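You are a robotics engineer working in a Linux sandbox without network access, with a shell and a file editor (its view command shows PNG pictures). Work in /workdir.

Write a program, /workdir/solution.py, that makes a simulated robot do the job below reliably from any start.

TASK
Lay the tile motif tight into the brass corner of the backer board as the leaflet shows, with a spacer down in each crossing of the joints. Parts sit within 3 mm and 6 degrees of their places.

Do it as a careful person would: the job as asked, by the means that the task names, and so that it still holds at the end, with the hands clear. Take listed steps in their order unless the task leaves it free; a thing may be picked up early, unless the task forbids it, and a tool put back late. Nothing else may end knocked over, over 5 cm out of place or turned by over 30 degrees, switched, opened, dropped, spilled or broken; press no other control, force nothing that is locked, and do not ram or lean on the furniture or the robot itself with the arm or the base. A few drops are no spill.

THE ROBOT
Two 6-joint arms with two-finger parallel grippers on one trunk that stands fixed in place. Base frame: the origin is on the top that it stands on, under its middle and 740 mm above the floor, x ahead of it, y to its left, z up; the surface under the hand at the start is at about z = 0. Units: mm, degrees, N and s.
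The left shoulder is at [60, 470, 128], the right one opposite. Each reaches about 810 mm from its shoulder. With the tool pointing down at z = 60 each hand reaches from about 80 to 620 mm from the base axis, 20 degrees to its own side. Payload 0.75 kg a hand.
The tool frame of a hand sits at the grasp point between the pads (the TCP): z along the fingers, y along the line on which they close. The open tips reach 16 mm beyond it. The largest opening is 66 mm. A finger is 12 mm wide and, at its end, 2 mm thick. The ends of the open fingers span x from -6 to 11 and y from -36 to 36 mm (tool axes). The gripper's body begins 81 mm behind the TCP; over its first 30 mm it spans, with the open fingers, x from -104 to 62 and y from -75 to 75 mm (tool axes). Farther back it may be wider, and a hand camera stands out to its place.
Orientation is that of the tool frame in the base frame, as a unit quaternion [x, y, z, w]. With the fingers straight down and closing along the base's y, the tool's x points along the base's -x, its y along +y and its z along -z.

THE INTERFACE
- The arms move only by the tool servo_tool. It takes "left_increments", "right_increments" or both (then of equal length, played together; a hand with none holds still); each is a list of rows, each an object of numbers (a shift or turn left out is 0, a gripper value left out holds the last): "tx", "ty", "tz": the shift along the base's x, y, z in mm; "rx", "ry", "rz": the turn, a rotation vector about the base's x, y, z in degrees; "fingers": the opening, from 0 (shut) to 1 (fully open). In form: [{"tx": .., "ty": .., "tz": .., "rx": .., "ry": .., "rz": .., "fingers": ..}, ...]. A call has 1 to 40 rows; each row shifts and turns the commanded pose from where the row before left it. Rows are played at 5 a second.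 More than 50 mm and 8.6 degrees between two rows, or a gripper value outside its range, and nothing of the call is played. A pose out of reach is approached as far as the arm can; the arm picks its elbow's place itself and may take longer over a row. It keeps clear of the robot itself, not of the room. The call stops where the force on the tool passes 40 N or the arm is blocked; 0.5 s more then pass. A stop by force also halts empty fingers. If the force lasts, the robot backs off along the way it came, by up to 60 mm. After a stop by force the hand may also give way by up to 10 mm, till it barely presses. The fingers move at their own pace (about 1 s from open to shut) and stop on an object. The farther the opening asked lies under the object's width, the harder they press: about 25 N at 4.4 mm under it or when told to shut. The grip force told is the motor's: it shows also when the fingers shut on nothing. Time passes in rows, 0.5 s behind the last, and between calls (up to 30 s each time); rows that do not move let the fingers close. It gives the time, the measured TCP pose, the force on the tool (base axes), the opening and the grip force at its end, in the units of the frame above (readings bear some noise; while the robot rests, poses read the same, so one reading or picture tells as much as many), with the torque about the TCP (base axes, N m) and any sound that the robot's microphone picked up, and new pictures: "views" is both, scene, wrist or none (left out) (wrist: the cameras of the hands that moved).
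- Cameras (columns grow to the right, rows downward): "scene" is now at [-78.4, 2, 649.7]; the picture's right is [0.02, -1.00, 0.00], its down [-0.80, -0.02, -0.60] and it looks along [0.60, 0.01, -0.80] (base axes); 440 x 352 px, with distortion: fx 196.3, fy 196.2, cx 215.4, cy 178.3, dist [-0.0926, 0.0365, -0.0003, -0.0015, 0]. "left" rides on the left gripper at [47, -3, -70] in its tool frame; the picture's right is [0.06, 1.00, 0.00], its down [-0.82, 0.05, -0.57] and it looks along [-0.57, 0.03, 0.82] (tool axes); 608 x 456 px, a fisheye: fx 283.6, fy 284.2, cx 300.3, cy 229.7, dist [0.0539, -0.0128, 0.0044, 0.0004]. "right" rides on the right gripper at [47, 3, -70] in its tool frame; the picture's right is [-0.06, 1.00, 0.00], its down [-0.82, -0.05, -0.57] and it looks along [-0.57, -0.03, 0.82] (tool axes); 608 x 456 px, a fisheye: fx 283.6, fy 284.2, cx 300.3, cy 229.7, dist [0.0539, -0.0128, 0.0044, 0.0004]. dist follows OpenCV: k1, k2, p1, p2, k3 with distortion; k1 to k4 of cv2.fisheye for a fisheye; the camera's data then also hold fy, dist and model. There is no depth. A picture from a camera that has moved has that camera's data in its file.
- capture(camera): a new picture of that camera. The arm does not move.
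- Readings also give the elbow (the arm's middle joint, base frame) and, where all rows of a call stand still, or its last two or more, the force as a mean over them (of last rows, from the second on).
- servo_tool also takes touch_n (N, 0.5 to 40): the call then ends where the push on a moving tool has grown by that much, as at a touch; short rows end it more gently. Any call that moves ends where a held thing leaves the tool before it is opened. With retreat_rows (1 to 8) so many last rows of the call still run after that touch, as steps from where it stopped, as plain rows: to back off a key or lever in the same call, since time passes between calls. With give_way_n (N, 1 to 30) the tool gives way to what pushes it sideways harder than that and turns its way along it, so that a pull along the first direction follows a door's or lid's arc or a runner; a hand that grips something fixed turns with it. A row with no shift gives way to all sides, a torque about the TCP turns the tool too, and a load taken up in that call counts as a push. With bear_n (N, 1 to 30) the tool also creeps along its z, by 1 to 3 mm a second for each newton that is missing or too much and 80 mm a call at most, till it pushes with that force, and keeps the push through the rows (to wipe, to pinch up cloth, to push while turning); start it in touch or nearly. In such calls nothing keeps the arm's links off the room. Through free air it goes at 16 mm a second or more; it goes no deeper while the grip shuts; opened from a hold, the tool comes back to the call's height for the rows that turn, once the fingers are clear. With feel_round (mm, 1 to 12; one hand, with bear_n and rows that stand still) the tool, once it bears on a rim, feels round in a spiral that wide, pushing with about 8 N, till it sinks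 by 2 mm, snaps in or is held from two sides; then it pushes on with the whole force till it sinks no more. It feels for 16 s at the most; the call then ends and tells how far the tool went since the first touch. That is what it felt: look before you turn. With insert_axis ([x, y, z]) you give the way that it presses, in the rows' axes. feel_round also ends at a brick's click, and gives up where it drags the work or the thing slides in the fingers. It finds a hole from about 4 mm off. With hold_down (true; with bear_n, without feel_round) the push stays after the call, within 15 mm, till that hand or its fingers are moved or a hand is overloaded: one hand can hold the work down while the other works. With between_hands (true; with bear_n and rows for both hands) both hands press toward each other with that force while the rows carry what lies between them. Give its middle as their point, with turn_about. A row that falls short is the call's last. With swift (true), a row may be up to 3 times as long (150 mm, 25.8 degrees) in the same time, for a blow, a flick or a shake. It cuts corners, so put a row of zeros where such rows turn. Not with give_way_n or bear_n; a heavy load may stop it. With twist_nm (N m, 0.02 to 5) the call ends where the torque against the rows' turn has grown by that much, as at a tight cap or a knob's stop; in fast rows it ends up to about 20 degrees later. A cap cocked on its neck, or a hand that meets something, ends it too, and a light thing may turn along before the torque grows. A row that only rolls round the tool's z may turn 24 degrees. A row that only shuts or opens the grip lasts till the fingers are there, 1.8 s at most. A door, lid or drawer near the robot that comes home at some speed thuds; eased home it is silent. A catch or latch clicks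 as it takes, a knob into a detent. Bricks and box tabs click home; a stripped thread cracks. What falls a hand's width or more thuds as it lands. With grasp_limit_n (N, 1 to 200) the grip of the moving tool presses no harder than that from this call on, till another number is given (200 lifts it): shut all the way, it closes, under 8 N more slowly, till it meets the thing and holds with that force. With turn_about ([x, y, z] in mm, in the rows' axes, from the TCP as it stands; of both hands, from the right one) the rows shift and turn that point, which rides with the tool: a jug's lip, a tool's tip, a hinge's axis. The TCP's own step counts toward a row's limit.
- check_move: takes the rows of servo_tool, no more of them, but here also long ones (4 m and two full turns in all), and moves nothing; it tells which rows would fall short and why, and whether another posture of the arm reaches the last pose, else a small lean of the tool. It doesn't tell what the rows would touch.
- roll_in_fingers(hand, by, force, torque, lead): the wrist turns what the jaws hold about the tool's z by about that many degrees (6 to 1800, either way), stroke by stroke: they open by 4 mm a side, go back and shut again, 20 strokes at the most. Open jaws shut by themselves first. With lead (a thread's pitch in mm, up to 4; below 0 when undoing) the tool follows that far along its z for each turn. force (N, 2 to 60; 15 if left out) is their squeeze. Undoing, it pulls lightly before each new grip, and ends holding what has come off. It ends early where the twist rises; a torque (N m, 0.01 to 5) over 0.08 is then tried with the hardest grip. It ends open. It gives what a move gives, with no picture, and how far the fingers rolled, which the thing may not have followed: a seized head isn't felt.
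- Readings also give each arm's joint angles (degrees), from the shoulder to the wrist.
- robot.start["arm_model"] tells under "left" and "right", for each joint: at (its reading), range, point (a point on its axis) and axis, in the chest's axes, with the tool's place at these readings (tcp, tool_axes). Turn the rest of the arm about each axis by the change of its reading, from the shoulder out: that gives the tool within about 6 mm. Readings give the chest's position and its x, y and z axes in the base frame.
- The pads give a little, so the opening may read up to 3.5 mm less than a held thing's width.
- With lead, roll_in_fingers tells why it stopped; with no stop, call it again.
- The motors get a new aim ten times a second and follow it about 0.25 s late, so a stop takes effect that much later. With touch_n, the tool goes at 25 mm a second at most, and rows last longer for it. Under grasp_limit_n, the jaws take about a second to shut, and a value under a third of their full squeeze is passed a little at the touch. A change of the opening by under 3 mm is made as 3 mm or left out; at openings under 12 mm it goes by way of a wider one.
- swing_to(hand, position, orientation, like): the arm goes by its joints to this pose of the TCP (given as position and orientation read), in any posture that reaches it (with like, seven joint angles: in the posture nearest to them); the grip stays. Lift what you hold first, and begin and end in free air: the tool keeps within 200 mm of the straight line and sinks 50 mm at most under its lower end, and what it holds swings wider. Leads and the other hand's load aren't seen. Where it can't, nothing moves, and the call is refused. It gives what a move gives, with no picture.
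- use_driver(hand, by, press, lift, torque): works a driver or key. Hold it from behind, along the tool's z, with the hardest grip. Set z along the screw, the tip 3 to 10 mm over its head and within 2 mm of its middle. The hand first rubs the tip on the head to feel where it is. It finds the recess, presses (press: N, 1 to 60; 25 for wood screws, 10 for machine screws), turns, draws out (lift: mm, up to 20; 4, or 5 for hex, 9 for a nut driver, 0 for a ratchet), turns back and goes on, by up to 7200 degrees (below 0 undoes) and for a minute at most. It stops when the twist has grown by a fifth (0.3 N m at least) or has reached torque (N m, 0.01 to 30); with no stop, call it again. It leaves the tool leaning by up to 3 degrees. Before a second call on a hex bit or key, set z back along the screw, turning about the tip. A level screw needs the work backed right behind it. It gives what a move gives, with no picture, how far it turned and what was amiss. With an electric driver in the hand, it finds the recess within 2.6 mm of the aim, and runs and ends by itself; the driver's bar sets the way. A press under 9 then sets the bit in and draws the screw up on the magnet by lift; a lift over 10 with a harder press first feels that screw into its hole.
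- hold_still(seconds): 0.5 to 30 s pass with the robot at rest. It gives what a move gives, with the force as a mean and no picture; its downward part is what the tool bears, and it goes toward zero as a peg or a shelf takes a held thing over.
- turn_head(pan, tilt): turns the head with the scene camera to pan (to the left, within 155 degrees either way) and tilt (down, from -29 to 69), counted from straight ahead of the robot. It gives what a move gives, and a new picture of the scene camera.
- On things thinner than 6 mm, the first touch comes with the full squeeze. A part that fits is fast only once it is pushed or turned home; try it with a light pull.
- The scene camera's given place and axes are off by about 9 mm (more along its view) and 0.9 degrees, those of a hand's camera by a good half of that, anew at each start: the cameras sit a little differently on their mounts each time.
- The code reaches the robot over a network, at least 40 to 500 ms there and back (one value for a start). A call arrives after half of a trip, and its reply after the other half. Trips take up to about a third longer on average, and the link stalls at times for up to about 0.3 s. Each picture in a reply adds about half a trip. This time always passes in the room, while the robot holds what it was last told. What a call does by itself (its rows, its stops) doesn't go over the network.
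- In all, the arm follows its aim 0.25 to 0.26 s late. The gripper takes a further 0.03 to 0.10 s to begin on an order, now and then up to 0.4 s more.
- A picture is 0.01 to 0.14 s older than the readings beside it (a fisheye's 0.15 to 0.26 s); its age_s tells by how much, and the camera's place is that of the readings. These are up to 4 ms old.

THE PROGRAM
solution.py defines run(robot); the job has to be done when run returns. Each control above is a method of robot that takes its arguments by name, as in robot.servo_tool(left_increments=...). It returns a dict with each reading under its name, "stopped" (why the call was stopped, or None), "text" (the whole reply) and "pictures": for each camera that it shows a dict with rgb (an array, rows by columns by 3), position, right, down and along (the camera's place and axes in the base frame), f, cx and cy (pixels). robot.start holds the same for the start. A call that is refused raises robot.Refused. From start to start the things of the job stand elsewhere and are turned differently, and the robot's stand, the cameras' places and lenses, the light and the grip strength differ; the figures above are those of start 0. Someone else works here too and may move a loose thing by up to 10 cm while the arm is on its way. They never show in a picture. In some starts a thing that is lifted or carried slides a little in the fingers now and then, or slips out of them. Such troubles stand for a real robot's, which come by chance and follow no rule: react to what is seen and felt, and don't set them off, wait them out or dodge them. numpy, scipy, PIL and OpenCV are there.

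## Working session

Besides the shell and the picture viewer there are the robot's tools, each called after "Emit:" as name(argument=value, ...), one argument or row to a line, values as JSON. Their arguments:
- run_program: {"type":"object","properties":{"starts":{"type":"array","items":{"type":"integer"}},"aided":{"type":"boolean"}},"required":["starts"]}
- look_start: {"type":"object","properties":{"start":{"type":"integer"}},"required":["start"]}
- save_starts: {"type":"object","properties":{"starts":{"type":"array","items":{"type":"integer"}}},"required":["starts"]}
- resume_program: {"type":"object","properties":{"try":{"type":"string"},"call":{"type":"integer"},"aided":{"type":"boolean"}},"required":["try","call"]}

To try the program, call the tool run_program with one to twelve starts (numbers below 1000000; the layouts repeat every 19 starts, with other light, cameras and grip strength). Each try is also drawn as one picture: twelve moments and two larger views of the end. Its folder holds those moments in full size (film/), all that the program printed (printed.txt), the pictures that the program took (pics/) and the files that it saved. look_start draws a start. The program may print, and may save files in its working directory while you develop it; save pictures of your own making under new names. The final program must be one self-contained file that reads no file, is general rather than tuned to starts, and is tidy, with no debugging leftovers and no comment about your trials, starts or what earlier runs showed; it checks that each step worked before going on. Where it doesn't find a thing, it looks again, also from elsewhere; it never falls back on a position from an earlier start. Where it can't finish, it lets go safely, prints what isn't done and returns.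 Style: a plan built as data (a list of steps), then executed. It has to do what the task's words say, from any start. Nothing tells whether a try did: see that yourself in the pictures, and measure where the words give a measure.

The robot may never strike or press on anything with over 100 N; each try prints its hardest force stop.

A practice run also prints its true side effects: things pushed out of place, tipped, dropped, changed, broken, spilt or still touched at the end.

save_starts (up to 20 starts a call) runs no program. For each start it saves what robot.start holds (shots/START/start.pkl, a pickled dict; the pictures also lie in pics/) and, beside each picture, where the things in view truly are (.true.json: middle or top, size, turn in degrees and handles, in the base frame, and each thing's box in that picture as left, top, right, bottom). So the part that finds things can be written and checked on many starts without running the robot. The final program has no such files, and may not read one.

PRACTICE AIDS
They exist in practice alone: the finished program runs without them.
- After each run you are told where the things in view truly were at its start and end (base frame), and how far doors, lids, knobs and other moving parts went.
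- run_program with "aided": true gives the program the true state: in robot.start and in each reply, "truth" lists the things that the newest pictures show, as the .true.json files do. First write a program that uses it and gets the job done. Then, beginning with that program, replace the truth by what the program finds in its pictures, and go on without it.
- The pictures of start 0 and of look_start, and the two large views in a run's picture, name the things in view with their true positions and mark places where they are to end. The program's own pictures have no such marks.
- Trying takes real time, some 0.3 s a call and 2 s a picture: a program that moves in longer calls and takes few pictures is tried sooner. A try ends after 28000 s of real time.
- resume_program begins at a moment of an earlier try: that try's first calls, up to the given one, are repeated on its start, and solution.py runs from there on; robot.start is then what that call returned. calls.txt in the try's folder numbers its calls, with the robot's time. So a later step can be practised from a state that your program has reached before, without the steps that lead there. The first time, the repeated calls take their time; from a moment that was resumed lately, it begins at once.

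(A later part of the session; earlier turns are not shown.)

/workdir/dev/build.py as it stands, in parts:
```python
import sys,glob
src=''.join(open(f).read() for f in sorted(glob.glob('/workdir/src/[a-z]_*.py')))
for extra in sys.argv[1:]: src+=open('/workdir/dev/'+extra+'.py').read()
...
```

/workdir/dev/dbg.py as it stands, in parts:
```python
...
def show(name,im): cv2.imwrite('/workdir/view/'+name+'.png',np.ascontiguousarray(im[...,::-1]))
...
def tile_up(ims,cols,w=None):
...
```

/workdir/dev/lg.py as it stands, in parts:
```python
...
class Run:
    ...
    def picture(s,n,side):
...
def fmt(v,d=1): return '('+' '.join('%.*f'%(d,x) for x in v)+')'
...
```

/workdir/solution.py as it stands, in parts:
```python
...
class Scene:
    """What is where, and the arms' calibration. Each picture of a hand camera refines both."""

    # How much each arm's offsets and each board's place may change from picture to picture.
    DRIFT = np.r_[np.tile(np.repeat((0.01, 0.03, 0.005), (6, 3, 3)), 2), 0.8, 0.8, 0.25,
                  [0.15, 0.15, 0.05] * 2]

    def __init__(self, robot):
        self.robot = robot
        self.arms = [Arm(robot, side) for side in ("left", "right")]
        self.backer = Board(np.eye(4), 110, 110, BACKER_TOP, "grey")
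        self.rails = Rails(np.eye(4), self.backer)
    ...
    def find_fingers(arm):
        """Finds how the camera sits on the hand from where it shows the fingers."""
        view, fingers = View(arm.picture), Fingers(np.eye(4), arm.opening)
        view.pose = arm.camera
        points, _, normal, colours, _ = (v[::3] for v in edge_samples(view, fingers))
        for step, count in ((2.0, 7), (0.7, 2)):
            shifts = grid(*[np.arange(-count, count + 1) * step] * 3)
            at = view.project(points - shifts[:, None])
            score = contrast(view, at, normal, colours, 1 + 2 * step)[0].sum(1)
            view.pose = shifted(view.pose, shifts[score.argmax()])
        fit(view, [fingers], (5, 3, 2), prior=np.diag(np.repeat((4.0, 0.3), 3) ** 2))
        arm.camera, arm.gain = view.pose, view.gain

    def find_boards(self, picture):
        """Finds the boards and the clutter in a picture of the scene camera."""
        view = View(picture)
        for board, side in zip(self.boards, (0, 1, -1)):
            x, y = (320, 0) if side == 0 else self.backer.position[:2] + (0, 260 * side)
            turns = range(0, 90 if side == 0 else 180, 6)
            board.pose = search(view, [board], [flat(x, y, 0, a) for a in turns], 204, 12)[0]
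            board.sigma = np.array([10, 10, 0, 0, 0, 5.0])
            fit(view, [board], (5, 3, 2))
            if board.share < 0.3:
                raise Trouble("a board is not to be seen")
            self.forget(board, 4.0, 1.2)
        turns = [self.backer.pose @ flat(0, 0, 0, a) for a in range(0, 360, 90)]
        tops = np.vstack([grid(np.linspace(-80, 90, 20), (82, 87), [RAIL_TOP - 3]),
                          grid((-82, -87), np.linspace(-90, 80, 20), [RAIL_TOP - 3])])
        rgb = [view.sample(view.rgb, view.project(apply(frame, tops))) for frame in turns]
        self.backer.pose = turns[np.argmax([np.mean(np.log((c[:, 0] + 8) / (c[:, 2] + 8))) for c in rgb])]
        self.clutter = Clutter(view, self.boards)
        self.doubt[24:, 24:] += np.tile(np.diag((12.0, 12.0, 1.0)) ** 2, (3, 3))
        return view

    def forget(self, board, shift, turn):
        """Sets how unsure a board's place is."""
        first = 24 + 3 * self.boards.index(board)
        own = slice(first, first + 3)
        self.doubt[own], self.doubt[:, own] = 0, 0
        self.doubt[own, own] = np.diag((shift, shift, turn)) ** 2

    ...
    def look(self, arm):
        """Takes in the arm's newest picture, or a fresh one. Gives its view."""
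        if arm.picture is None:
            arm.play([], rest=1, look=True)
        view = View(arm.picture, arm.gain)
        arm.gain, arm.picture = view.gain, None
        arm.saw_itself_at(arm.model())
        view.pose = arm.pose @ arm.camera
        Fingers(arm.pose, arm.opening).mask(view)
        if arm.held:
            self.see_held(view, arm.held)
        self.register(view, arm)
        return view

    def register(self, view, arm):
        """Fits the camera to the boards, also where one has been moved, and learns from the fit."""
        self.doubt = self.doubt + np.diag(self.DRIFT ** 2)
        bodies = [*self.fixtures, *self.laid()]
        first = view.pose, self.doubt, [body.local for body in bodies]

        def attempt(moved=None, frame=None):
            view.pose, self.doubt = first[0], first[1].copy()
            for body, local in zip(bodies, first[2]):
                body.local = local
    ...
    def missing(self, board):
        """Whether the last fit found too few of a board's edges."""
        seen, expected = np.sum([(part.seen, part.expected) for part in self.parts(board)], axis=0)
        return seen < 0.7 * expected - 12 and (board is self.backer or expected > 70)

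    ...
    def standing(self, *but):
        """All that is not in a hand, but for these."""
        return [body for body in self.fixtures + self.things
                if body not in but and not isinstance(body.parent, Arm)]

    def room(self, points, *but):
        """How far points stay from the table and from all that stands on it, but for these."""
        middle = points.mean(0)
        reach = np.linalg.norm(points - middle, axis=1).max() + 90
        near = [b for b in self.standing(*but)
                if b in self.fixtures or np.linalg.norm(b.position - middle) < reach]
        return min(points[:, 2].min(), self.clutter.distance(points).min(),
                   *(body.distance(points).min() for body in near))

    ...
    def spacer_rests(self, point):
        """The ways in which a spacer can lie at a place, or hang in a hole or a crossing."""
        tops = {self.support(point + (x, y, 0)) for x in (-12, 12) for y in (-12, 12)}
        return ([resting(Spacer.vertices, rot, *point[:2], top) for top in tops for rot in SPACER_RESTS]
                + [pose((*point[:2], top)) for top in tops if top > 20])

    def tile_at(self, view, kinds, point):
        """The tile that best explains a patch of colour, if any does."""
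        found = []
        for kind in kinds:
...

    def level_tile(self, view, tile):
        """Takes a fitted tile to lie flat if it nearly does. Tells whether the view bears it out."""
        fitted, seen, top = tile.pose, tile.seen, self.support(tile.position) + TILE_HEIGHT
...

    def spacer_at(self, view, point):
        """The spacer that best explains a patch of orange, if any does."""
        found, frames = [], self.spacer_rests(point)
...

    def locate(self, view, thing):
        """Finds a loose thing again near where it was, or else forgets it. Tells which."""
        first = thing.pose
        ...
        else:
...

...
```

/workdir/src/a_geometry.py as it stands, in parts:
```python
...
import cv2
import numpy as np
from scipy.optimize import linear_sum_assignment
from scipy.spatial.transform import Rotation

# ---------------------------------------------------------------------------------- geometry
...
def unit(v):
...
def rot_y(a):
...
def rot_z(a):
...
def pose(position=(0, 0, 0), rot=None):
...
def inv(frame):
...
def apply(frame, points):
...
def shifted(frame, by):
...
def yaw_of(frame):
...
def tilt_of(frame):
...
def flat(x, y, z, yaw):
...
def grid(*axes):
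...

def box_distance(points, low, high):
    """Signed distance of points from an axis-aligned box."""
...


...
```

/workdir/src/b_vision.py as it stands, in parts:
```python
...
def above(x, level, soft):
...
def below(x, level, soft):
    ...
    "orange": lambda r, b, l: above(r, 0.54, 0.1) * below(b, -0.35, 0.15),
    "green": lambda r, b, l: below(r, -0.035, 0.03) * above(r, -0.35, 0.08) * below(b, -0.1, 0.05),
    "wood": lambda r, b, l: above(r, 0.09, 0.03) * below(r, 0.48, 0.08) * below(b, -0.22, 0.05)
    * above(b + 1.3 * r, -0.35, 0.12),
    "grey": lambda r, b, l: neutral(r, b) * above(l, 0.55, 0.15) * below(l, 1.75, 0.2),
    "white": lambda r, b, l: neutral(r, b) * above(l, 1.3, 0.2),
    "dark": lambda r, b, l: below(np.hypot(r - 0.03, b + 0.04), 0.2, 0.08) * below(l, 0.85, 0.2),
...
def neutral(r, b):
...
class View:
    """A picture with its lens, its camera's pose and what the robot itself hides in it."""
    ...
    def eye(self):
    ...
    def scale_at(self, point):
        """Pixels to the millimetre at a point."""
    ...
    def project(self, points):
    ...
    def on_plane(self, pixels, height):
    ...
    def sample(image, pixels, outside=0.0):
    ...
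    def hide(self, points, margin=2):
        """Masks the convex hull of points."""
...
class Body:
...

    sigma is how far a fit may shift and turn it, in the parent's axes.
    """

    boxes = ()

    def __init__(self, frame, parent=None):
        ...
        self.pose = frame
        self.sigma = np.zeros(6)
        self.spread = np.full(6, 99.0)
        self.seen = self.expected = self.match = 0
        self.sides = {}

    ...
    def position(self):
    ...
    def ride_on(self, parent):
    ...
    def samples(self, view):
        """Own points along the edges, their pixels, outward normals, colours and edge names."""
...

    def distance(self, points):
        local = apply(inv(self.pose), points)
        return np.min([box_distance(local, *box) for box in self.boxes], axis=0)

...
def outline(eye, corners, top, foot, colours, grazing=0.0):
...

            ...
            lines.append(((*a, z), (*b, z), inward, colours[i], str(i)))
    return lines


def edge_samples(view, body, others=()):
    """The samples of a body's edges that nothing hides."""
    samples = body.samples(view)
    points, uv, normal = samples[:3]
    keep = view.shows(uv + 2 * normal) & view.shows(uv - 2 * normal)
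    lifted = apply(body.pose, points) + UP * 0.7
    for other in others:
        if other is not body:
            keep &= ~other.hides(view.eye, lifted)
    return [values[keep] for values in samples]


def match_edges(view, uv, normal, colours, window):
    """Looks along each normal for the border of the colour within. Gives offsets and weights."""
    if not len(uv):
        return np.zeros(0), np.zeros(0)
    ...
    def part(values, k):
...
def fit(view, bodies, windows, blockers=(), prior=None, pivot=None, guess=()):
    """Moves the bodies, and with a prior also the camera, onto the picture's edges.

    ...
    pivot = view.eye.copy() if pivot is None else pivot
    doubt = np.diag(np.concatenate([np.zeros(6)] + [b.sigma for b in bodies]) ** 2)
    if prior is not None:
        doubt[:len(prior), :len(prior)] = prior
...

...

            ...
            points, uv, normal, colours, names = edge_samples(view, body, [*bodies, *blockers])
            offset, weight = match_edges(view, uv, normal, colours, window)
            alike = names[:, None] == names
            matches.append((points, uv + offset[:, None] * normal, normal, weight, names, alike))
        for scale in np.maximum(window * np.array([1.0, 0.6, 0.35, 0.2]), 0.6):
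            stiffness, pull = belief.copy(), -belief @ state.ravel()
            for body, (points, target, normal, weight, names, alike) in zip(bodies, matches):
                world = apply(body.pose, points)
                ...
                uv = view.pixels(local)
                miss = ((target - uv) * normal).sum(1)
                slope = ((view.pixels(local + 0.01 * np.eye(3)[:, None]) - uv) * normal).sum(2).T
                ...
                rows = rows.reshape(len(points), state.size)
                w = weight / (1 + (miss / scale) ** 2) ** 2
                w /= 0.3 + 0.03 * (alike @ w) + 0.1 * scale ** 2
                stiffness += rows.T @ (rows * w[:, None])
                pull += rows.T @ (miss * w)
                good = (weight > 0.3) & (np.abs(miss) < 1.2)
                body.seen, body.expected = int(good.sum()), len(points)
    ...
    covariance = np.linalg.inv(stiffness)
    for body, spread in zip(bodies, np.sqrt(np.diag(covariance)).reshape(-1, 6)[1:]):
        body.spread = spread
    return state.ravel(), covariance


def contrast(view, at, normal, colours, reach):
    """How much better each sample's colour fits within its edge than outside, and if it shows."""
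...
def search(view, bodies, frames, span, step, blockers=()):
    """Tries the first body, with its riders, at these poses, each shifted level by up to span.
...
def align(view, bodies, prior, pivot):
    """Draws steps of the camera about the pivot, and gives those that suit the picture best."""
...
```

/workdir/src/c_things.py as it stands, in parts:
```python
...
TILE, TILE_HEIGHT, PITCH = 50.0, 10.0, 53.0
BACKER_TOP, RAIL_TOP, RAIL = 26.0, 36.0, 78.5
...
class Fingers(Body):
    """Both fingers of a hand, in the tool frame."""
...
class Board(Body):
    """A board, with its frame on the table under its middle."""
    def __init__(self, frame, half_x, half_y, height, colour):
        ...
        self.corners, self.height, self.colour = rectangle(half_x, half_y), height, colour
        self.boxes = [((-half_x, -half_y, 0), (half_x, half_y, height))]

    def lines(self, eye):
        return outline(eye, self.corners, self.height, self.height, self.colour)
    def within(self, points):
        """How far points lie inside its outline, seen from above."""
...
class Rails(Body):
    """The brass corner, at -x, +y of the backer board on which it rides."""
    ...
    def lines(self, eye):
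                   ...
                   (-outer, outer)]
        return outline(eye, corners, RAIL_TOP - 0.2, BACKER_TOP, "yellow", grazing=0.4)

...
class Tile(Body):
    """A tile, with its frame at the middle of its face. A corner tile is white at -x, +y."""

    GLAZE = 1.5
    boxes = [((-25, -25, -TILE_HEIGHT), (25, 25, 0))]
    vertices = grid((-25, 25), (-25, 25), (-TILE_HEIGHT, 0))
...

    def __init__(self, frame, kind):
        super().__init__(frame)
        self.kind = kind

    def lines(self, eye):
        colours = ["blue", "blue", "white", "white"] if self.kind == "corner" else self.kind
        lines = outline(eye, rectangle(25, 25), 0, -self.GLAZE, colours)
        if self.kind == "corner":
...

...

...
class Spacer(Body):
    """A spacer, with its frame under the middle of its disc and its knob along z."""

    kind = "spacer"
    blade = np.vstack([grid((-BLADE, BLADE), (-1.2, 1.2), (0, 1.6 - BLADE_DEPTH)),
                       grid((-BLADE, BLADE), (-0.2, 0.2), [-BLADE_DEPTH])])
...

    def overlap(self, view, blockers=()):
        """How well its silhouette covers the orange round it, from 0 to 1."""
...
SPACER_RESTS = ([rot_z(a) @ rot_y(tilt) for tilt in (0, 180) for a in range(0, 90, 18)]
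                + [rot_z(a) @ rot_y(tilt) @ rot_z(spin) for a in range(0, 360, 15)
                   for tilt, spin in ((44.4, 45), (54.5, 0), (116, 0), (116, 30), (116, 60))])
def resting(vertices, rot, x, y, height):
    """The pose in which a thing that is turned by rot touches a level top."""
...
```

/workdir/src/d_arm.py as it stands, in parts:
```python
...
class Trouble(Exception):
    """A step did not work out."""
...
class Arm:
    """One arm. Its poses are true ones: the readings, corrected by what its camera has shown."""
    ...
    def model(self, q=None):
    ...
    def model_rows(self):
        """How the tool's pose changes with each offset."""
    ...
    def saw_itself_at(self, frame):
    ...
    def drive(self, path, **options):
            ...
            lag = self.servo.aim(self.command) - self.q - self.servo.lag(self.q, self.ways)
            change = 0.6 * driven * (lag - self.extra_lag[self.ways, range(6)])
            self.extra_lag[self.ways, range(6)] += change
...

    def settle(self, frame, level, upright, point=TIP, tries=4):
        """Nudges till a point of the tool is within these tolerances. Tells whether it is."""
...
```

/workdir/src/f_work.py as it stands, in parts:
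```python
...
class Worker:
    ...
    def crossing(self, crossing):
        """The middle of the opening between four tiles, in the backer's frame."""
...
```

View /workdir/view/a.png

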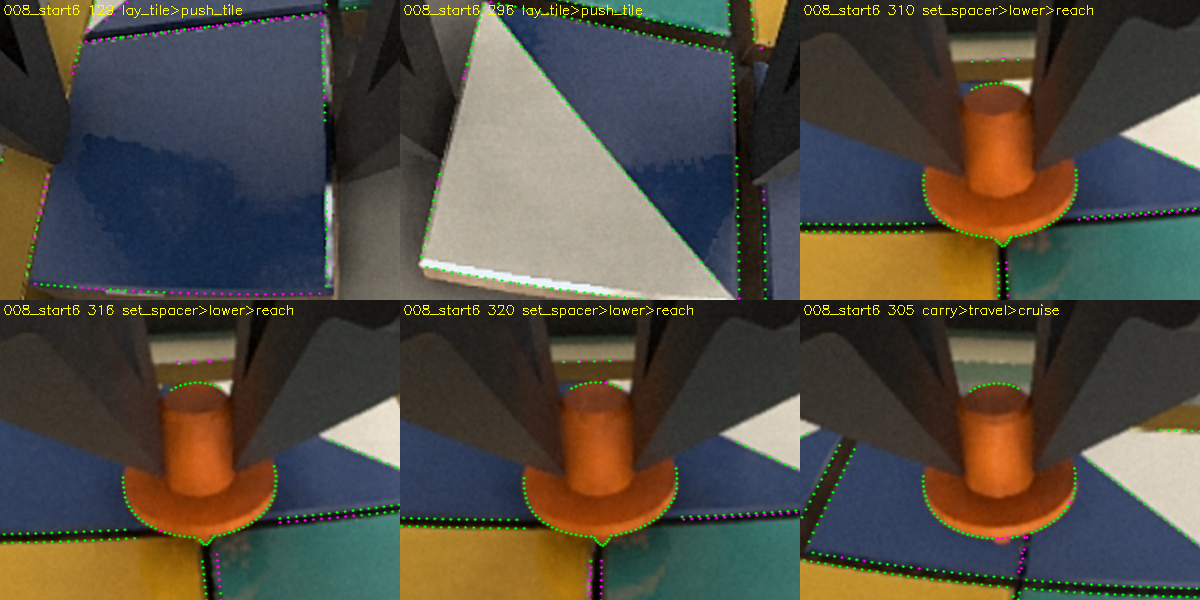

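```bash
cd /workdir; python3 dev/lg.py tr 008:0 56 100 | cut -c1-150; python3 dev/q3.py 008:6 181 185
```

```text
56 r take_tile r5 o66.1 g0 F(1 0 4) tip(-29.2 245.8 40.9) B16/16 co/l(-28.7 244.9 33.1) y26.0 t0.1 149/172
57 r close_on r5 o66.1 g0 F(2 1 1) 
58 r close_on r3 o66.1 g0 F(-4 -2 -1) 
59 r close_on r2 o49.0 g25 F(-4 -2 0) 
60 r close_on r7 o49.0 g25 F(-0 -0 -4) tip(-28.9 245.3 59.3) B30/30 co/r(-28.4 245.4 66.0) y25.8 t0.7 115/162
61 r cruise r14 o49.0 g25 F(-5 -6 -1) tip(-43.6 50.0 60.4) B57/68 co/r(-43.3 51.3 65.1) y0.3 t1.2 148/161
62 r reach r6 o49.0 g25 F(0 1 1) tip(-45.3 47.3 44.2) B76/77 co/r(-45.1 48.8 48.6) y0.2 t0.7 137/161
63 r reach r5 o49.0 g25 F(-0 0 2) tip(-45.5 48.5 31.7) B75/75 co/r(-45.3 49.9 36.2) y0.0 t0.3 136/160
64 r let_go r2 o52.9 g0 F(-1 -2 2) 
65 r let_go r8 o52.9 g0 F(0 0 -3) tip(-44.9 50.0 52.4) B92/103 co/l(-45.3 48.6 34.9) y-0.8 t0.1 156/162
66 r cruise r6 o66.1 g0 F(1 2 2) tip(-49.0 49.0 50.9) B109/117 co/b(-44.8 47.8 36.0) y-0.7 t0.0 153/166
67 r push_tile r5 o66.1 g0 F(2 2 1) 
68 r look r1 o66.1 g0 F(2 3 2) tip(-46.6 47.1 39.0) B110/113 co/b(-44.4 47.7 36.0) y-0.5 t0.0 138/180
69 r push_tile r2 o39.1 g0 F(1 3 1) tip(-45.3 46.5 37.9) B76/77 co/b(-52.3 47.5 36.0) y0.3 t0.0 133/150
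70 r push_tile r2 o35.1 g0 F(-1 0 2) tip(-44.4 48.1 36.4) B72/72 co/b(-52.8 47.5 36.0) y0.4 t0.0 121/147
71 r push_tile r2 o39.1 g0 F(0 1 0) 
72 r push_tile r2 o32.6 g1 F(-0 2 1) tip(-42.0 46.0 37.6) B71/73 co/b(-52.4 46.6 36.0) y0.2 t0.0 129/145
73 r push_tile r2 o27.4 g2 F(-4 -1 0) tip(-39.5 45.7 37.2) B68/72 co/b(-52.4 46.3 36.0) y0.5 t0.0 120/137
74 r push_tile r2 o33.3 g0 F(-0 -0 0) 
75 r push_tile r5 o33.3 g0 F(1 2 -3) 
76 r cruise r11 o66.1 g0 F(-2 -4 1) tip(-51.3 51.0 51.6) B104/116 co/b(-52.5 46.3 36.0) y0.2 t0.0 129/164
77 r push_tile r3 o66.1 g0 F(-4 -6 -2) 
78 r push_tile r6 o65.9 g0 F(4 5 4) 
79 r look r1 o65.9 g0 F(3 5 4) tip(-51.4 49.1 37.2) B98/110 co/b(-52.3 46.0 36.0) y0.2 t0.0 166/183
80 r push_tile r2 o41.2 g1 F(3 6 0) tip(-50.4 46.9 36.7) B75/77 co/b(-51.6 52.4 36.0) y0.5 t0.0 139/150
81 r push_tile r2 o36.0 g1 F(2 4 -0) tip(-49.4 44.5 36.1) B77/78 co/b(-50.6 52.6 36.0) y-0.0 t0.0 136/146
82 r push_tile r2 o30.1 g3 F(1 6 -1) tip(-49.4 41.7 35.8) B73/75 co/b(-50.6 52.7 36.0) y-0.2 t0.0 133/139
83 r push_tile r2 o25.4 g6 F(3 8 0) tip(-49.6 39.6 35.5) B71/73 co/b(-50.8 52.8 36.0) y-0.4 t0.0 122/133
84 r push_tile r2 o31.5 g1 F(1 1 0) 
85 r push_tile r5 o31.3 g0 F(-4 -5 -1) 
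86 r cruise r10 o66.1 g0 F(2 2 1) tip(-54.7 56.0 44.8) B142/208 co/b(-50.2 52.3 36.0) y0.1 t0.0 133/167
87 r push_tile r4 o66.1 g0 F(1 2 -2) 
88 r push_tile r6 o66.1 g0 F(0 0 2) 
89 r push_tile r3 o66.1 g0 F(2 2 1) 
90 r push_tile r3 o66.1 g0 F(1 2 2) 
91 r look r1 o66.1 g0 F(1 2 2) tip(-54.8 52.8 37.3) B131/202 co/b(-50.2 52.3 36.0) y0.1 t0.0 160/171
92 r push_tile r2 o51.5 g1 F(-1 2 2) tip(-52.5 52.4 36.1) B115/184 co/b(-52.5 52.4 36.0) y-0.2 t0.0 150/168
93 r push_tile r2 o46.1 g2 F(-4 -2 0) tip(-50.1 52.3 35.5) B112/176 co/b(-52.7 52.3 36.0) y-0.0 t0.0 146/150
94 r push_tile r2 o40.0 g2 F(-7 -3 -0) tip(-47.2 52.3 35.2) B105/166 co/b(-52.8 52.2 36.0) y-0.1 t0.0 141/142
95 r push_tile r2 o33.8 g2 F(-5 1 1) tip(-44.4 52.2 34.7) B98/151 co/b(-52.9 52.2 36.0) y-0.4 t0.0 126/127
96 r push_tile r2 o40.3 g1 F(-2 1 2) 
97 r push_tile r5 o40.0 g0 F(1 2 -2) 
98 r cruise r10 o65.9 g0 F(-4 -6 -0) tip(-50.1 55.9 51.6) B98/103 co/b(-53.1 52.5 36.0) y0.0 t0.0 145/162
99 r push_tile r3 o65.9 g0 F(-6 -7 -2) 
100 r push_tile r3 o65.9 g0 F(2 2 0) 
181 daim (0.04 -0.76 2.96 -0.18 -3.70 0.83) dq (0.10 0.00 2.00 -0.20 -3.20 0.70) lag (0.22 0.49 0.82 -0.28 -0.18 0.29) F (1 5 2)
182 daim (-0.28 0.03 0.38 -0.04 -0.29 0.00) dq (0.00 0.00 0.90 0.00 -0.60 0.00) lag (-0.06 0.52 0.30 -0.32 0.13 0.29) F (1 7 5)
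183 daim (-0.00 0.01 -1.04 -0.03 0.42 -0.00) dq (0.00 0.00 -0.50 -0.10 0.30 0.30) lag (-0.06 0.53 -0.24 -0.25 0.25 -0.02) F (-0 0 0)
184 daim (0.00 0.00 0.95 0.28 -0.29 0.00) dq (0.00 0.00 0.50 0.00 -0.30 0.00) lag (-0.06 0.53 0.21 0.03 0.26 -0.01) F (1 6 4)
185 daim (-0.00 -0.01 -0.85 0.03 0.29 -0.00) dq (0.00 0.00 -0.60 0.10 0.50 0.00) lag (-0.06 0.53 -0.04 -0.04 0.04 -0.01) F (-3 -10 -2)
[ 0.12  1.19  0.44  0.12  0.20  0.17]
```

```bash
cd /workdir; cp -r src /tmp/src_v1; python3 - <<'E'
import re
def sub(f,a,b,n=1):
    p='/workdir/src/'+f;s=open(p).read();assert s.count(a)>=1,(f,a);assert n==0 or s.count(a)==n,(f,a,s.count(a));open(p,'w').write(s.replace(a,b))
sub('a_geometry.py','''import numpy as np
from scipy.optimize''','''import numpy as np
from scipy.linalg import block_diag
from scipy.ndimage import binary_fill_holes
from scipy.optimize''')
sub('a_geometry.py','''def box_distance(''','''def variance(*sigmas):
    return np.diag(np.square(np.hstack(sigmas), dtype=float))


def box_distance(''')
f='b_vision.py'
sub(f,'''neutral(r, b) * above(l, 1.3, 0.2),''','''neutral(r, b) * (0.6 * above(l, 0.8, 0.15) + 0.4 * above(l, 1.4, 0.2)),''')
sub(f,'''    sigma is how far a fit may shift and turn it, in the parent's axes.
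    """

    boxes = ()
''','''    doubt is the covariance of its shift and turn in the parent's axes, before a fit and after.
    """

    boxes = ()
    fringe = 0.0
''')
sub(f,'''        self.sigma = np.zeros(6)
        self.spread = np.full(6, 99.0)
''','''        self.doubt = self.doubt_after = np.zeros((6, 6))
''')
sub(f,'''    def distance(self, points):
        local = apply(inv(self.pose), points)
        return np.min(''','''    def play(self, view, points, found, normal):
        """By how many pixels the edges that were found may fairly miss their samples."""
        return np.zeros(len(points))

    def distance(self, points):
        local = apply(inv(self.pose), points)
        return np.min(''')
sub(f,'''    doubt = np.diag(np.concatenate([np.zeros(6)] + [b.sigma for b in bodies]) ** 2)
''','''    doubt = block_diag(np.zeros((6, 6)), *(body.doubt for body in bodies))
''')
sub(f,'''            offset, weight = match_edges(view, uv, normal, colours, window)
            alike = names[:, None] == names
            matches.append((points, uv + offset[:, None] * normal, normal, weight, names, alike))
''','''            reach = max(window, int(body.fringe * view.scale_at(body.position)))
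            offset, weight = match_edges(view, uv, normal, colours, reach)
            found = uv + offset[:, None] * normal
            play = body.play(view, points, found, normal)
            matches.append((points, found, normal, weight, play, names, names[:, None] == names))
''')
sub(f,'''(points, target, normal, weight, names, alike)''','''(points, found, normal, weight, play, names, alike)''')
sub(f,'''((target - uv) * normal)''','''((found - uv) * normal)''')
sub(f,'''                w = weight / (1 + (miss / scale) ** 2) ** 2
                w /= 0.3 + 0.03 * (alike @ w) + 0.1 * scale ** 2
''','''                w = weight / (1 + (miss / (scale + play)) ** 2) ** 2
                w /= 0.3 + (0.03 + 0.3 * play ** 2) * (alike @ w) + 0.1 * scale ** 2
''')
sub(f,'''(np.abs(miss) < 1.2)''','''(np.abs(miss) < 1.2 + play)''')
sub(f,'''    for body, spread in zip(bodies, np.sqrt(np.diag(covariance)).reshape(-1, 6)[1:]):
        body.spread = spread
''','''    for i, body in enumerate(bodies, 1):
        body.doubt_after = covariance[6 * i:6 * i + 6, 6 * i:6 * i + 6]
''')
f='c_things.py'
sub(f,'RAIL_TOP - 0.2, BACKER_TOP','RAIL_TOP + 0.1, BACKER_TOP')
sub(f,'''    GLAZE = 1.5
''','''    fringe = 1.5
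''')
sub(f,'0, -self.GLAZE, colours','0, -self.fringe / 2, colours')
sub(f,'''        return lines

    def mask(self, view, margin=2):
        view.hide(apply(self.pose, self.hull), margin)
''','''        return lines

    def play(self, view, points, found, normal):
        """The glaze runs a little way down the sides, and it may glint along the face's rim."""
        scale = view.scale_at(self.position)
        side, face = view.project(apply(self.pose, [points, points * (1, 1, 0)]))
        across = np.array([-3, 2, 3 + 1.3 * scale])[:, None, None] * normal
        inner, rim, beyond = view.sample(view.rgb, found + across).min(-1)
        glints = rim > 1.3 * np.maximum(inner, beyond) + 10
        return np.abs(((side - face) * normal).sum(1)) + 1.2 * scale * glints

    def mask(self, view, margin=2):
        view.hide(apply(self.pose, self.hull), margin)

    def rate(self, view, blockers=()):
        """How well it explains a view to which it has just been fitted, from 0 to 1."""
        return self.share
''')
sub(f,'''    def overlap(self, view, blockers=()):''','''    def rate(self, view, blockers=()):''')
sub(f,'''        self.kind = kind

    def lines''','''        self.kind, self.slot = kind, None

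    def lines''')
sub(f,'''    kind = "spacer"
''','''    kind, slot = "spacer", None
''')
sub(f,'''        self.boxes = [((-half_x, -half_y, 0), (half_x, half_y, height))]
''','''        self.boxes = [((-half_x, -half_y, 0), (half_x, half_y, height))]
        self.vertices = grid(*zip(*self.boxes[0]))
''')
f='d_arm.py'
sub(f,'change = 0.6 * driven','change = 0.35 * driven')
sub(f,'tries=4):','tries=7):')
E
cat > src/e_scene.py <<'E'
# ---------------------------------------------------------------------------------- the scene

class Clutter:
    """The tall things that stand behind the boards, taken to rise as a ramp from their front."""

    CELL, ORIGIN, SHAPE = 5.0, np.array([300.0, -600.0]), (90, 240)

    def __init__(self, view, boards):
        cells = grid(*map(np.arange, self.SHAPE)) * self.CELL + self.ORIGIN
        points = np.c_[cells, np.zeros(len(cells))].reshape(*self.SHAPE, 3)
        pixels = view.project(points)
        for board in boards:
            view.hide(apply(board.pose, board.vertices), 0)
        bare = view.sample(view.colour("green") + view.colour("wood") + view.hidden, pixels) > 0.5
        tall = cv2.morphologyEx(binary_fill_holes(~bare).astype(np.uint8), cv2.MORPH_OPEN, np.ones((9, 15)))
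        labels = cv2.connectedComponents(tall)[1]
        tall = np.maximum.accumulate(np.isin(labels, labels[np.abs(points[..., 1]) < 250]) & (tall > 0))
        inside, outside = (cv2.distanceTransform(m.astype(np.uint8), cv2.DIST_L2, 3) for m in (tall, ~tall))
        self.depths = (inside - outside) * self.CELL
        self.boards, self.places = boards, np.array([board.position[:2] for board in boards])

    def depth(self, points):
        """How far points lie within the footprint, which follows corrections of the boards."""
        shift = np.median([board.position[:2] for board in self.boards] - self.places, axis=0)
        cells = ((np.asarray(points)[..., :2] - shift - self.ORIGIN) / self.CELL).round().astype(int)
        kept = np.clip(cells, 0, np.array(self.SHAPE) - 1)
        return self.depths[kept[..., 0], kept[..., 1]] + np.minimum(cells[..., 0], 0) * self.CELL

    def distance(self, points):
        depth = self.depth(points) + 5
        return np.maximum(-depth, points[..., 2] - 86 - 0.9 * np.maximum(depth, 0))


class Scene:
    """What is where, and the arms' calibration. Each picture of a hand camera refines both."""

    # How much each arm's offsets and each board's place may change from picture to picture.
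    DRIFT = variance(np.tile(np.repeat((0.01, 0.03, 0.005), (6, 3, 3)), 2), 0.8, 0.8, 0.25,
                     [0.15, 0.15, 0.05] * 2)
    TILE_DRIFT = variance(0.15, 0.15, 0, 0, 0, 0.2)

    def __init__(self, robot):
        self.arms = [Arm(robot, side) for side in ("left", "right")]
        self.backer = Board(np.eye(4), 110, 110, BACKER_TOP, "grey")
        self.rails = Rails(np.eye(4), self.backer)
        self.boards = [self.backer, Board(np.eye(4), 115, 140, 12, "wood"),
                       Board(np.eye(4), 115, 140, 24, "wood")]
        self.fixtures = [*self.boards, self.rails]
        self.clutter = None
        self.things = []
        arm_doubt = [1.0, 0.4, 0.4, 2.5, 1.8, 3.5, 4.0, 2.0, 1.0, 0.4, 0.4, 0.4]
        self.doubt = variance(arm_doubt, arm_doubt, np.zeros(9))
        for arm in self.arms:
            self.find_fingers(arm)

    @staticmethod
    def find_fingers(arm):
        """Finds how the camera sits on the hand from where it shows the fingers."""
        view, fingers = View(arm.picture), Fingers(np.eye(4), arm.opening)
        view.pose = arm.camera
        points, _, normal, colours, _ = (v[::3] for v in edge_samples(view, fingers))
        for step, count in ((2.0, 7), (0.7, 2)):
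            shifts = grid(*[np.arange(-count, count + 1) * step] * 3)
            at = view.project(points - shifts[:, None])
            score = contrast(view, at, normal, colours, 1 + 2 * step)[0].sum(1)
            view.pose = shifted(view.pose, shifts[score.argmax()])
        fit(view, [fingers], (5, 3, 2), prior=variance([4.0] * 3, [0.3] * 3))
        arm.camera, arm.gain = view.pose, view.gain

    # -- the boards, and the cameras' poses

    def find_boards(self, picture):
        """Finds the boards and the clutter in a picture of the scene camera."""
        view = View(picture)
        for board, side in zip(self.boards, (0, 1, -1)):
            x, y = (320, 0) if side == 0 else self.backer.position[:2] + (0, 260 * side)
            turns = range(0, 90 if side == 0 else 180, 6)
            board.pose = search(view, [board], [flat(x, y, 0, a) for a in turns], 204, 12)[0]
            board.doubt = variance(10, 10, 0, 0, 0, 5)
            fit(view, [board], (5, 3, 2))
            if board.share < 0.3:
                raise Trouble("a board is not to be seen")
            self.forget(board, 4.0, 1.2)
        turns = [self.backer.pose @ flat(0, 0, 0, a) for a in range(0, 360, 90)]
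        tops = np.vstack([grid(np.linspace(-80, 90, 20), (82, 87), [RAIL_TOP - 3]),
                          grid((-82, -87), np.linspace(-90, 80, 20), [RAIL_TOP - 3])])
        rgb = [view.sample(view.rgb, view.project(apply(frame, tops))) for frame in turns]
        self.backer.pose = turns[np.argmax([np.mean(np.log((c[:, 0] + 8) / (c[:, 2] + 8))) for c in rgb])]
        self.clutter = Clutter(view, self.boards)
        self.doubt[24:, 24:] += np.tile(variance(12, 12, 1), (3, 3))

    def forget(self, board, shift, turn):
        """Sets how unsure a board's place is."""
        first = 24 + 3 * self.boards.index(board)
        own = slice(first, first + 3)
        self.doubt[own], self.doubt[:, own] = 0, 0
        self.doubt[own, own] = variance(shift, shift, turn)

    def look(self, arm):
        """Takes in the arm's newest picture, or a fresh one. Gives its view."""
        if arm.picture is None:
            arm.play([], rest=1, look=True)
        view = View(arm.picture, arm.gain)
        arm.gain, arm.picture = view.gain, None
        arm.saw_itself_at(arm.model())
        view.pose = arm.pose @ arm.camera
        Fingers(arm.pose, arm.opening).mask(view)
        if arm.held:
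            self.see_held(view, arm.held)
        self.register(view, arm)
        return view

    def register(self, view, arm):
        """Fits the camera to the boards, also where one has been moved, and learns from the fit."""
        self.doubt = self.doubt + self.DRIFT
        bodies = [*self.fixtures, *self.tiles.values()]
        first = view.pose, self.doubt, [body.local for body in bodies]

        def attempt(moved=None):
            view.pose, self.doubt = first[0], first[1].copy()
            for body, local in zip(bodies, first[2]):
                body.local = local
            if moved:
                frames = [shifted(moved.pose @ flat(0, 0, 0, turn), (x, y, 0))
                          for x, y, turn in grid((-72, 0, 72), (-72, 0, 72), range(-28, 29, 4))]
                moved.pose = search(view, self.parts(moved), frames, 36, 6)[0]
                self.forget(moved, 8.0, 3.0)
            return self.fit_camera(view, arm, bodies), sum(body.seen for body in bodies)

        (rows, steps, prior, covariance), seen = attempt()
        lost = [board for board in self.boards if self.missing(board)]
        if lost:
            counts = [attempt(board)[1] * (board.share > 0.6) for board in lost]
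            moved = lost[np.argmax(counts)] if max(counts) > seen + 20 else None
            rows, steps, prior, covariance = attempt(moved)[0]
        gain = self.doubt @ rows.T @ np.linalg.inv(prior)
        self.doubt -= gain @ (prior - covariance) @ gain.T
        for each, change in zip(self.arms, (gain @ steps)[:24].reshape(2, 12)):
            each.offsets += change
        for tile in self.tiles.values():
            tile.doubt = tile.doubt_after + self.TILE_DRIFT
        arm.saw_itself_at(view.pose @ inv(arm.camera))

    def parts(self, board):
        return [board, self.rails, *self.tiles.values()] if board is self.backer else [board]

    def missing(self, board):
        """Whether the last fit found too few of a board's edges."""
        seen, expected = np.sum([(part.seen, part.expected) for part in self.parts(board)], axis=0)
        return seen < 0.65 * expected - 10 and (board is self.backer or expected > 70)

    def fit_camera(self, view, arm, bodies):
        own = 12 * self.arms.index(arm)
        rows = np.zeros((24, 33))
        rows[:6, own:own + 12] = arm.model_rows()
        rows[[6, 7, 11, 12, 13, 17, 18, 19, 23], range(24, 33)] = 1
        prior = rows @ self.doubt @ rows.T + variance([0.6] * 3, [0.22] * 3, [1e-3] * 18)
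        pivot = arm.pose[:3, 3]
        blockers = [t for t in self.things if t.parent is not arm and t not in bodies]
        between = prior[:6, :6] + prior[6:12, 6:12] - prior[:6, 6:12] - prior[6:12, :6]
        doubt = np.max(np.diag(between) / np.repeat((3.0, 0.7), 3) ** 2)
        guess = align(view, self.fixtures, between, pivot) if np.diag(prior)[3:6].max() > 0.5 else ()
        windows = (14, 9, 5, 3, 2) if doubt > 1 else (6, 3, 2)
        steps, covariance = fit(view, bodies, windows, blockers, prior, pivot, guess)
        return rows, steps[:24], prior, covariance[:24, :24]

    # -- what stands where

    @property
    def tiles(self):
        """The tiles that have been laid, by their slots."""
        return {t.slot: t for t in self.things if t.parent is self.backer and t.kind != "spacer"}

    @property
    def spacers(self):
        """The spacers that have been set, by their crossings."""
        return {t.slot: t for t in self.things if t.parent is self.backer and t.kind == "spacer"}

    def loose(self, kind=None):
        return [t for t in self.things if t.parent is None and kind in (None, t.kind)]

    def standing(self, *but):
        """All that is not in a hand, but for these."""
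        return [body for body in self.fixtures + self.things
                if body not in but and not isinstance(body.parent, Arm)]

    def support(self, point):
        """The height of the laid tiles, the rails, the board or the table under a point."""
        if any(part.distance((*point[:2], RAIL_TOP - 1)) < 3 for part in self.parts(self.backer)):
            return RAIL_TOP
        return max([board.height for board in self.boards if board.within(point) > 0], default=0.0)

    def room(self, points, *but):
        """How far points stay from the table and from all that stands on it, but for these."""
        middle = points.mean(0)
        reach = np.linalg.norm(points - middle, axis=1).max() + 90
        near = [b for b in self.standing(*but)
                if b in self.fixtures or np.linalg.norm(b.position - middle) < reach]
        return min(points[:, 2].min(), self.clutter.distance(points).min(),
                   *(body.distance(points).min() for body in near))

    def is_free(self, point):
        return self.clutter.depth(point) < 10 and all(t.distance(point) > 4 for t in self.things)

    # -- finding tiles and spacers

    def refit(self, view, thing, sigmas, reach, spin=0.0):
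        """Fits a thing whose edges may lie up to reach away. spin is its play round its own axis."""
        blockers = () if isinstance(thing.parent, Arm) else self.standing()
        own_axis = np.r_[0, 0, 0, thing.local[:3, 2]] * spin
        thing.doubt = variance(*sigmas) + np.outer(own_axis, own_axis)
        widest = int(np.clip(reach * view.scale_at(thing.position), 3, 14))
        fit(view, [thing], sorted({widest, min(widest, 6), 3, 2}, reverse=True), blockers)
        thing.match = thing.rate(view, blockers)

    def see_held(self, view, thing):
        """Follows how a thing sits between the fingers, and masks it."""
        before, first = thing.match, thing.local
        self.refit(view, thing, (0.15, 0.1, 0.15, 0.2, 0.3, 0.2), 0.5, 0.5)
        found = [(thing.match + 0.03 * (before > 0), thing.local)]
        if not 0 < 0.93 * before < thing.match:
            for slide in ((0, 0, 0), (4, 0, 0), (-4, 0, 0), (0, 0, 4)):
                thing.local = shifted(first, slide)
                self.refit(view, thing, (3, 0.5, 2.5, 2, 7, 2), 4)
                if thing.kind == "spacer":
                    self.find_spin(view, thing)
                    self.refit(view, thing, (1, 0.3, 1, 1, 3, 1), 1, 4)
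                found.append((thing.match, thing.local))
        thing.match, thing.local = max(found, key=lambda pair: pair[0])
        thing.mask(view, 4)

    @staticmethod
    def find_spin(view, spacer):
        """Turns a spacer about its axis till its cross suits the view."""
        def rate(frame):
            spacer.local = frame
            return spacer.rate(view)

        spacer.local = max([spacer.local @ flat(0, 0, 0, spin) for spin in range(-42, 45, 3)], key=rate)

    def tile_rests(self, kind, point):
        """The ways in which a tile can lie at a place: flat, or leaning off a board or a tile."""
        tops = {self.support(point + (x, y, 0)) for x in (-22, 0, 22) for y in (-22, 0, 22)}
        rests = [(np.eye(3), top) for top in tops]
        for board in self.boards:
            if abs(board.within(point)) < 35:
                local = apply(inv(board.pose), point)[:2]
                axis = np.argmax(np.abs(local) - board.corners[2])
                outward = yaw_of(board.pose) + 90 * axis + 180 * (local[axis] < 0)
                rests += [(rot_z(outward) @ rot_y(tilt), 0) for tilt in (15, 27)]
        if {BACKER_TOP, RAIL_TOP} <= tops:
            rests += [(self.backer.pose[:3, :3] @ rot_z(a) @ rot_y(14), BACKER_TOP) for a in (0, -45, -90)]
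        return [resting(Tile.vertices, lean @ rot_z(turn), *point[:2], top)
                for turn in range(0, 360 if kind == "corner" else 90, 10) for lean, top in rests]

    def spacer_rests(self, point):
        """The ways in which a spacer can lie at a place, or hang in a hole or a crossing."""
        tops = {self.support(point + (x, y, 0)) for x in (-12, 12) for y in (-12, 12)}
        return ([resting(Spacer.vertices, rot, *point[:2], top) for top in tops for rot in SPACER_RESTS]
                + [flat(*point[:2], top, yaw_of(self.backer.pose)) for top in tops if top > 20])

    def tile_at(self, view, kinds, point):
        """The tile that best explains a patch of colour, if any does."""
        found = []
        for kind in kinds:
            frames = self.tile_rests(kind, point)
            for frame in search(view, [Tile(frames[0], kind)], frames, 21, 3, self.standing())[:4]:
                found.append(Tile(frame, kind))
                self.refit(view, found[-1], (3, 3, 1.5, 6, 6, 5), 4)
        tile = max(found, key=lambda t: 2 * t.seen - t.expected)
        return tile if self.level_tile(view, tile) else None

    def level_tile(self, view, tile):
        """Takes a fitted tile to lie flat if it nearly does. Tells whether the view bears it out."""
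        fitted, seen, top = tile.pose, tile.seen, self.support(tile.position) + TILE_HEIGHT
        if tilt_of(fitted) < 9 and abs(fitted[2, 3] - top) < 5:
            tile.pose = flat(*view.on_plane(view.project(tile.position), top)[0], yaw_of(fitted))
            self.refit(view, tile, (2, 2, 0.5, 0.3, 0.3, 3), 2)
            if tile.seen < 0.9 * seen:
                tile.pose = fitted
                self.refit(view, tile, (2, 2, 1, 2, 2, 2), 1)
        return tile.share > 0.65 and sum(count > 2 for count in tile.sides.values()) > 2

    def spacer_at(self, view, point):
        """The spacer that best explains a patch of orange, if any does."""
        found, frames = [], self.spacer_rests(point)
        for frame in search(view, [Spacer(frames[0])], frames, 10.5, 1.5, self.standing())[:14]:
            found.append(Spacer(frame))
            self.refit(view, found[-1], (2, 2, 0.5, 2, 2, 8), 2, 6)
        spacer = max(found, key=lambda s: s.match + 0.1 * s.share)
        return spacer if spacer.match > 0.62 else None

    def locate(self, view, thing):
        """Finds a loose thing again near where it was, or else forgets it. Tells which."""
        first = thing.position
        self.things.remove(thing)
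        if thing.kind == "spacer":
            found = self.spacer_at(view, first)
        else:
            self.refit(view, thing, (3, 3, 1.5, 4, 4, 4), 4)
            sure = self.level_tile(view, thing) and thing.share > 0.8
            found = thing if sure else self.tile_at(view, (thing.kind,), first)
        if found:
            thing.pose = found.pose
            self.things.append(thing)
        return bool(found)

    def shows_well(self, view, thing, scale, part):
        """Whether a thing is near enough, and so much of its outline is in view."""
        return self.is_near(view, thing.position, scale) and (
            len(edge_samples(view, thing, self.standing())[0]) > part * len(thing.samples(view)[0]))

    @staticmethod
    def is_near(view, point, scale):
        return view.scale_at(point) > scale and unit(view.eye - point)[2] > 0.45

    def update(self, view):
        """Checks the things that a view shows well, and adds those that are not known."""
        for tile in self.tiles.values():
            if tile.share < 0.35 and self.shows_well(view, tile, 0.95, 0.6):
                tile.ride_on(None)
        for thing in self.loose():
            if self.shows_well(view, thing, 0.95, 0.75):
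                self.locate(view, thing)
        shown = view.hidden.copy()
        for thing in [*self.things, self.rails]:
            thing.mask(view, 3)
        unexplained, view.hidden = view.hidden < 0.5, shown
        for colour, kinds in (("blue", ("blue", "corner")), ("teal", ("teal",)),
                              ("yellow", ("yellow",)), ("orange", ())):
            patches = ((view.colour(colour, 3) > 0.55) & unexplained).astype(np.uint8)
            _, _, stats, middles = cv2.connectedComponentsWithStats(patches)
            for area, pixel in sorted(zip(stats[1:, 4], map(tuple, middles[1:])), reverse=True):
                point = view.on_plane(pixel, self.support(view.on_plane(pixel, 20)[0]) + 10)[0]
                if (150 < area / view.scale_at(point) ** 2 < (3500 if kinds else 1000)
                        and self.is_near(view, point, 0.7) and self.is_free(point)):
                    thing = self.tile_at(view, kinds, point) if kinds else self.spacer_at(view, point)
                    if thing and self.shows_well(view, thing, 0.65, 0.6) and self.is_free(thing.position):
                        self.things.append(thing)


E
cat > dev/q5.py <<'E'
exec(open('/workdir/dev/lg.py').read().split('if __name__')[0])
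ims=[]
for r in sys.argv[1:]:
    R=Run(r);n=[n for n,l in R.calls.items() if l['name']=='capture'][0]
    class Rb: start=dict(R.start,pictures={d:R.picture(0,d) for d in('left','right')})
    sc=Scene(Rb);p=R.picture(n,'scene');sc.find_boards(p);v=View(p)
    im=cv2.resize(np.clip(v.rgb,0,255).astype('uint8'),None,fx=2,fy=2,interpolation=cv2.INTER_CUBIC)
    P=grid(np.arange(300,750,2.5),np.arange(-600,600,5.),[0.]);d=sc.clutter.depth(P)
    for uv in v.project(P[(d>0)&(d<6)]): cv2.circle(im,tuple((uv*2+.5).astype(int)),1,(255,0,255),-1)
    ims.append(im[150:480,80:780])
    front=lambda y:P[(P[:,1]==y)&(d>0)][:,0].min()
    print(r,fmt(sc.backer.position[:2]),[front(y) for y in(-100,0,100,250,400)])
show('a',tile_up(ims,2))
E
python3 dev/q5.py 008:0 008:1 008:6 008:10
```

```text
008:0 (290.9 -21.7) [np.float64(487.5), np.float64(487.5), np.float64(487.5), np.float64(527.5), np.float64(527.5)]
008:1 (336.4 -16.4) [np.float64(485.0), np.float64(477.5), np.float64(477.5), np.float64(507.5), np.float64(515.0)]
008:6 (283.1 29.1) [np.float64(445.0), np.float64(445.0), np.float64(445.0), np.float64(465.0), np.float64(477.5)]
008:10 (298.3 -21.7) [np.float64(437.5), np.float64(427.5), np.float64(475.0), np.float64(467.5), np.float64(465.0)]
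```

View /workdir/view/a.png

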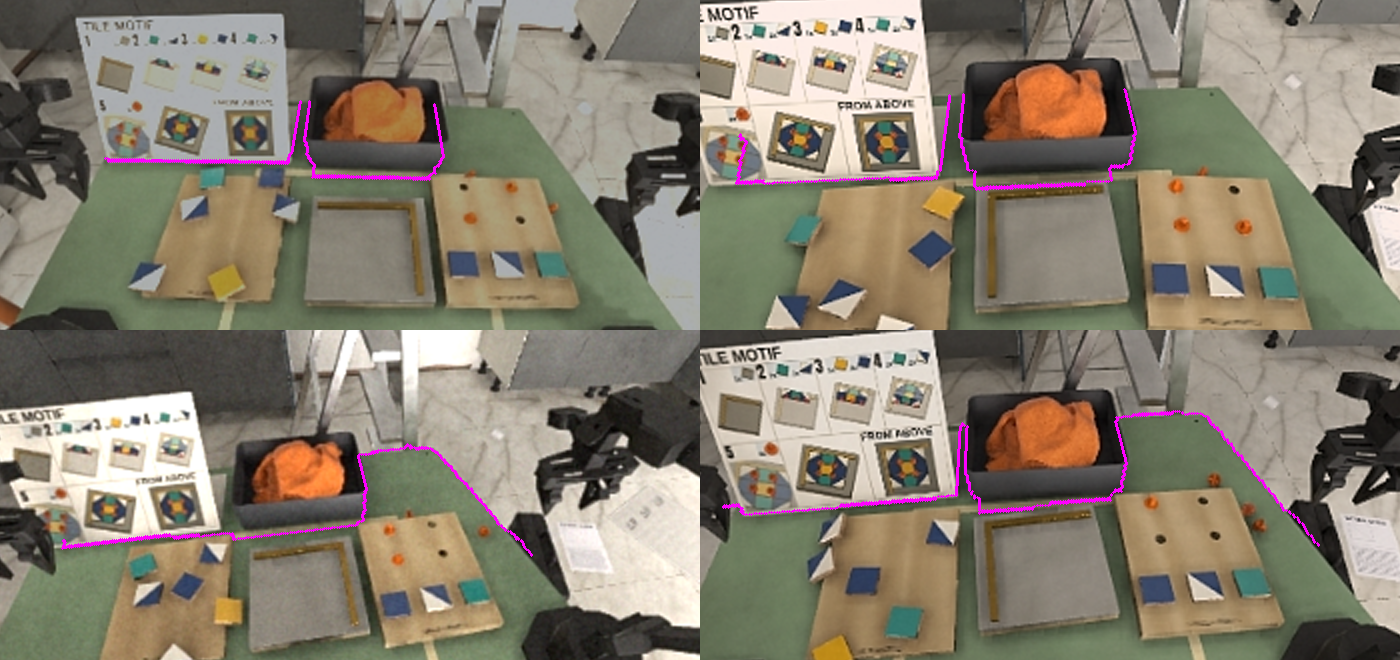

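```bash
cd /workdir; cat > dev/ed.py <<'E'
def sub(f,a,b,n=1):
    p='/workdir/src/'+[x for x in __import__('os').listdir('/workdir/src') if x.startswith(f)][0];s=open(p).read();assert s.count(a)>=1,(f,a);assert n==0 or s.count(a)==n,(f,a,s.count(a));open(p,'w').write(s.replace(a,b))
E
python3 - <<'E'
exec(open('/workdir/dev/ed.py').read())
sub('b','''    "green": lambda r, b, l: below(r, -0.035, 0.03) * above(r, -0.35, 0.08) * below(b, -0.1, 0.05),
''','''    "table": lambda r, b, l: below(r, 0.5, 0.08) * above(r, -0.35, 0.08) * below(b, -0.15, 0.05),
''')
sub('e','view.colour("green") + view.colour("wood") + view.hidden','view.colour("table") + view.hidden')
sub('e','(90, 240)','(68, 240)')
E
python3 dev/q5.py 008:0 008:1 008:6 008:10
```

```text
Traceback (most recent call last):
  File "/workdir/dev/q5.py", line 12, in <module>
    print(r,fmt(sc.backer.position[:2]),[front(y) for y in(-100,0,100,250,400)])
                                         ~~~~~^^^
  File "/workdir/dev/q5.py", line 11, in <lambda>
    front=lambda y:P[(P[:,1]==y)&(d>0)][:,0].min()
                   ~~~~~~~~~~~~~~~~~~~~~~~~~~~~~^^
ValueError: zero-size array to reduction operation minimum which has no identity
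```

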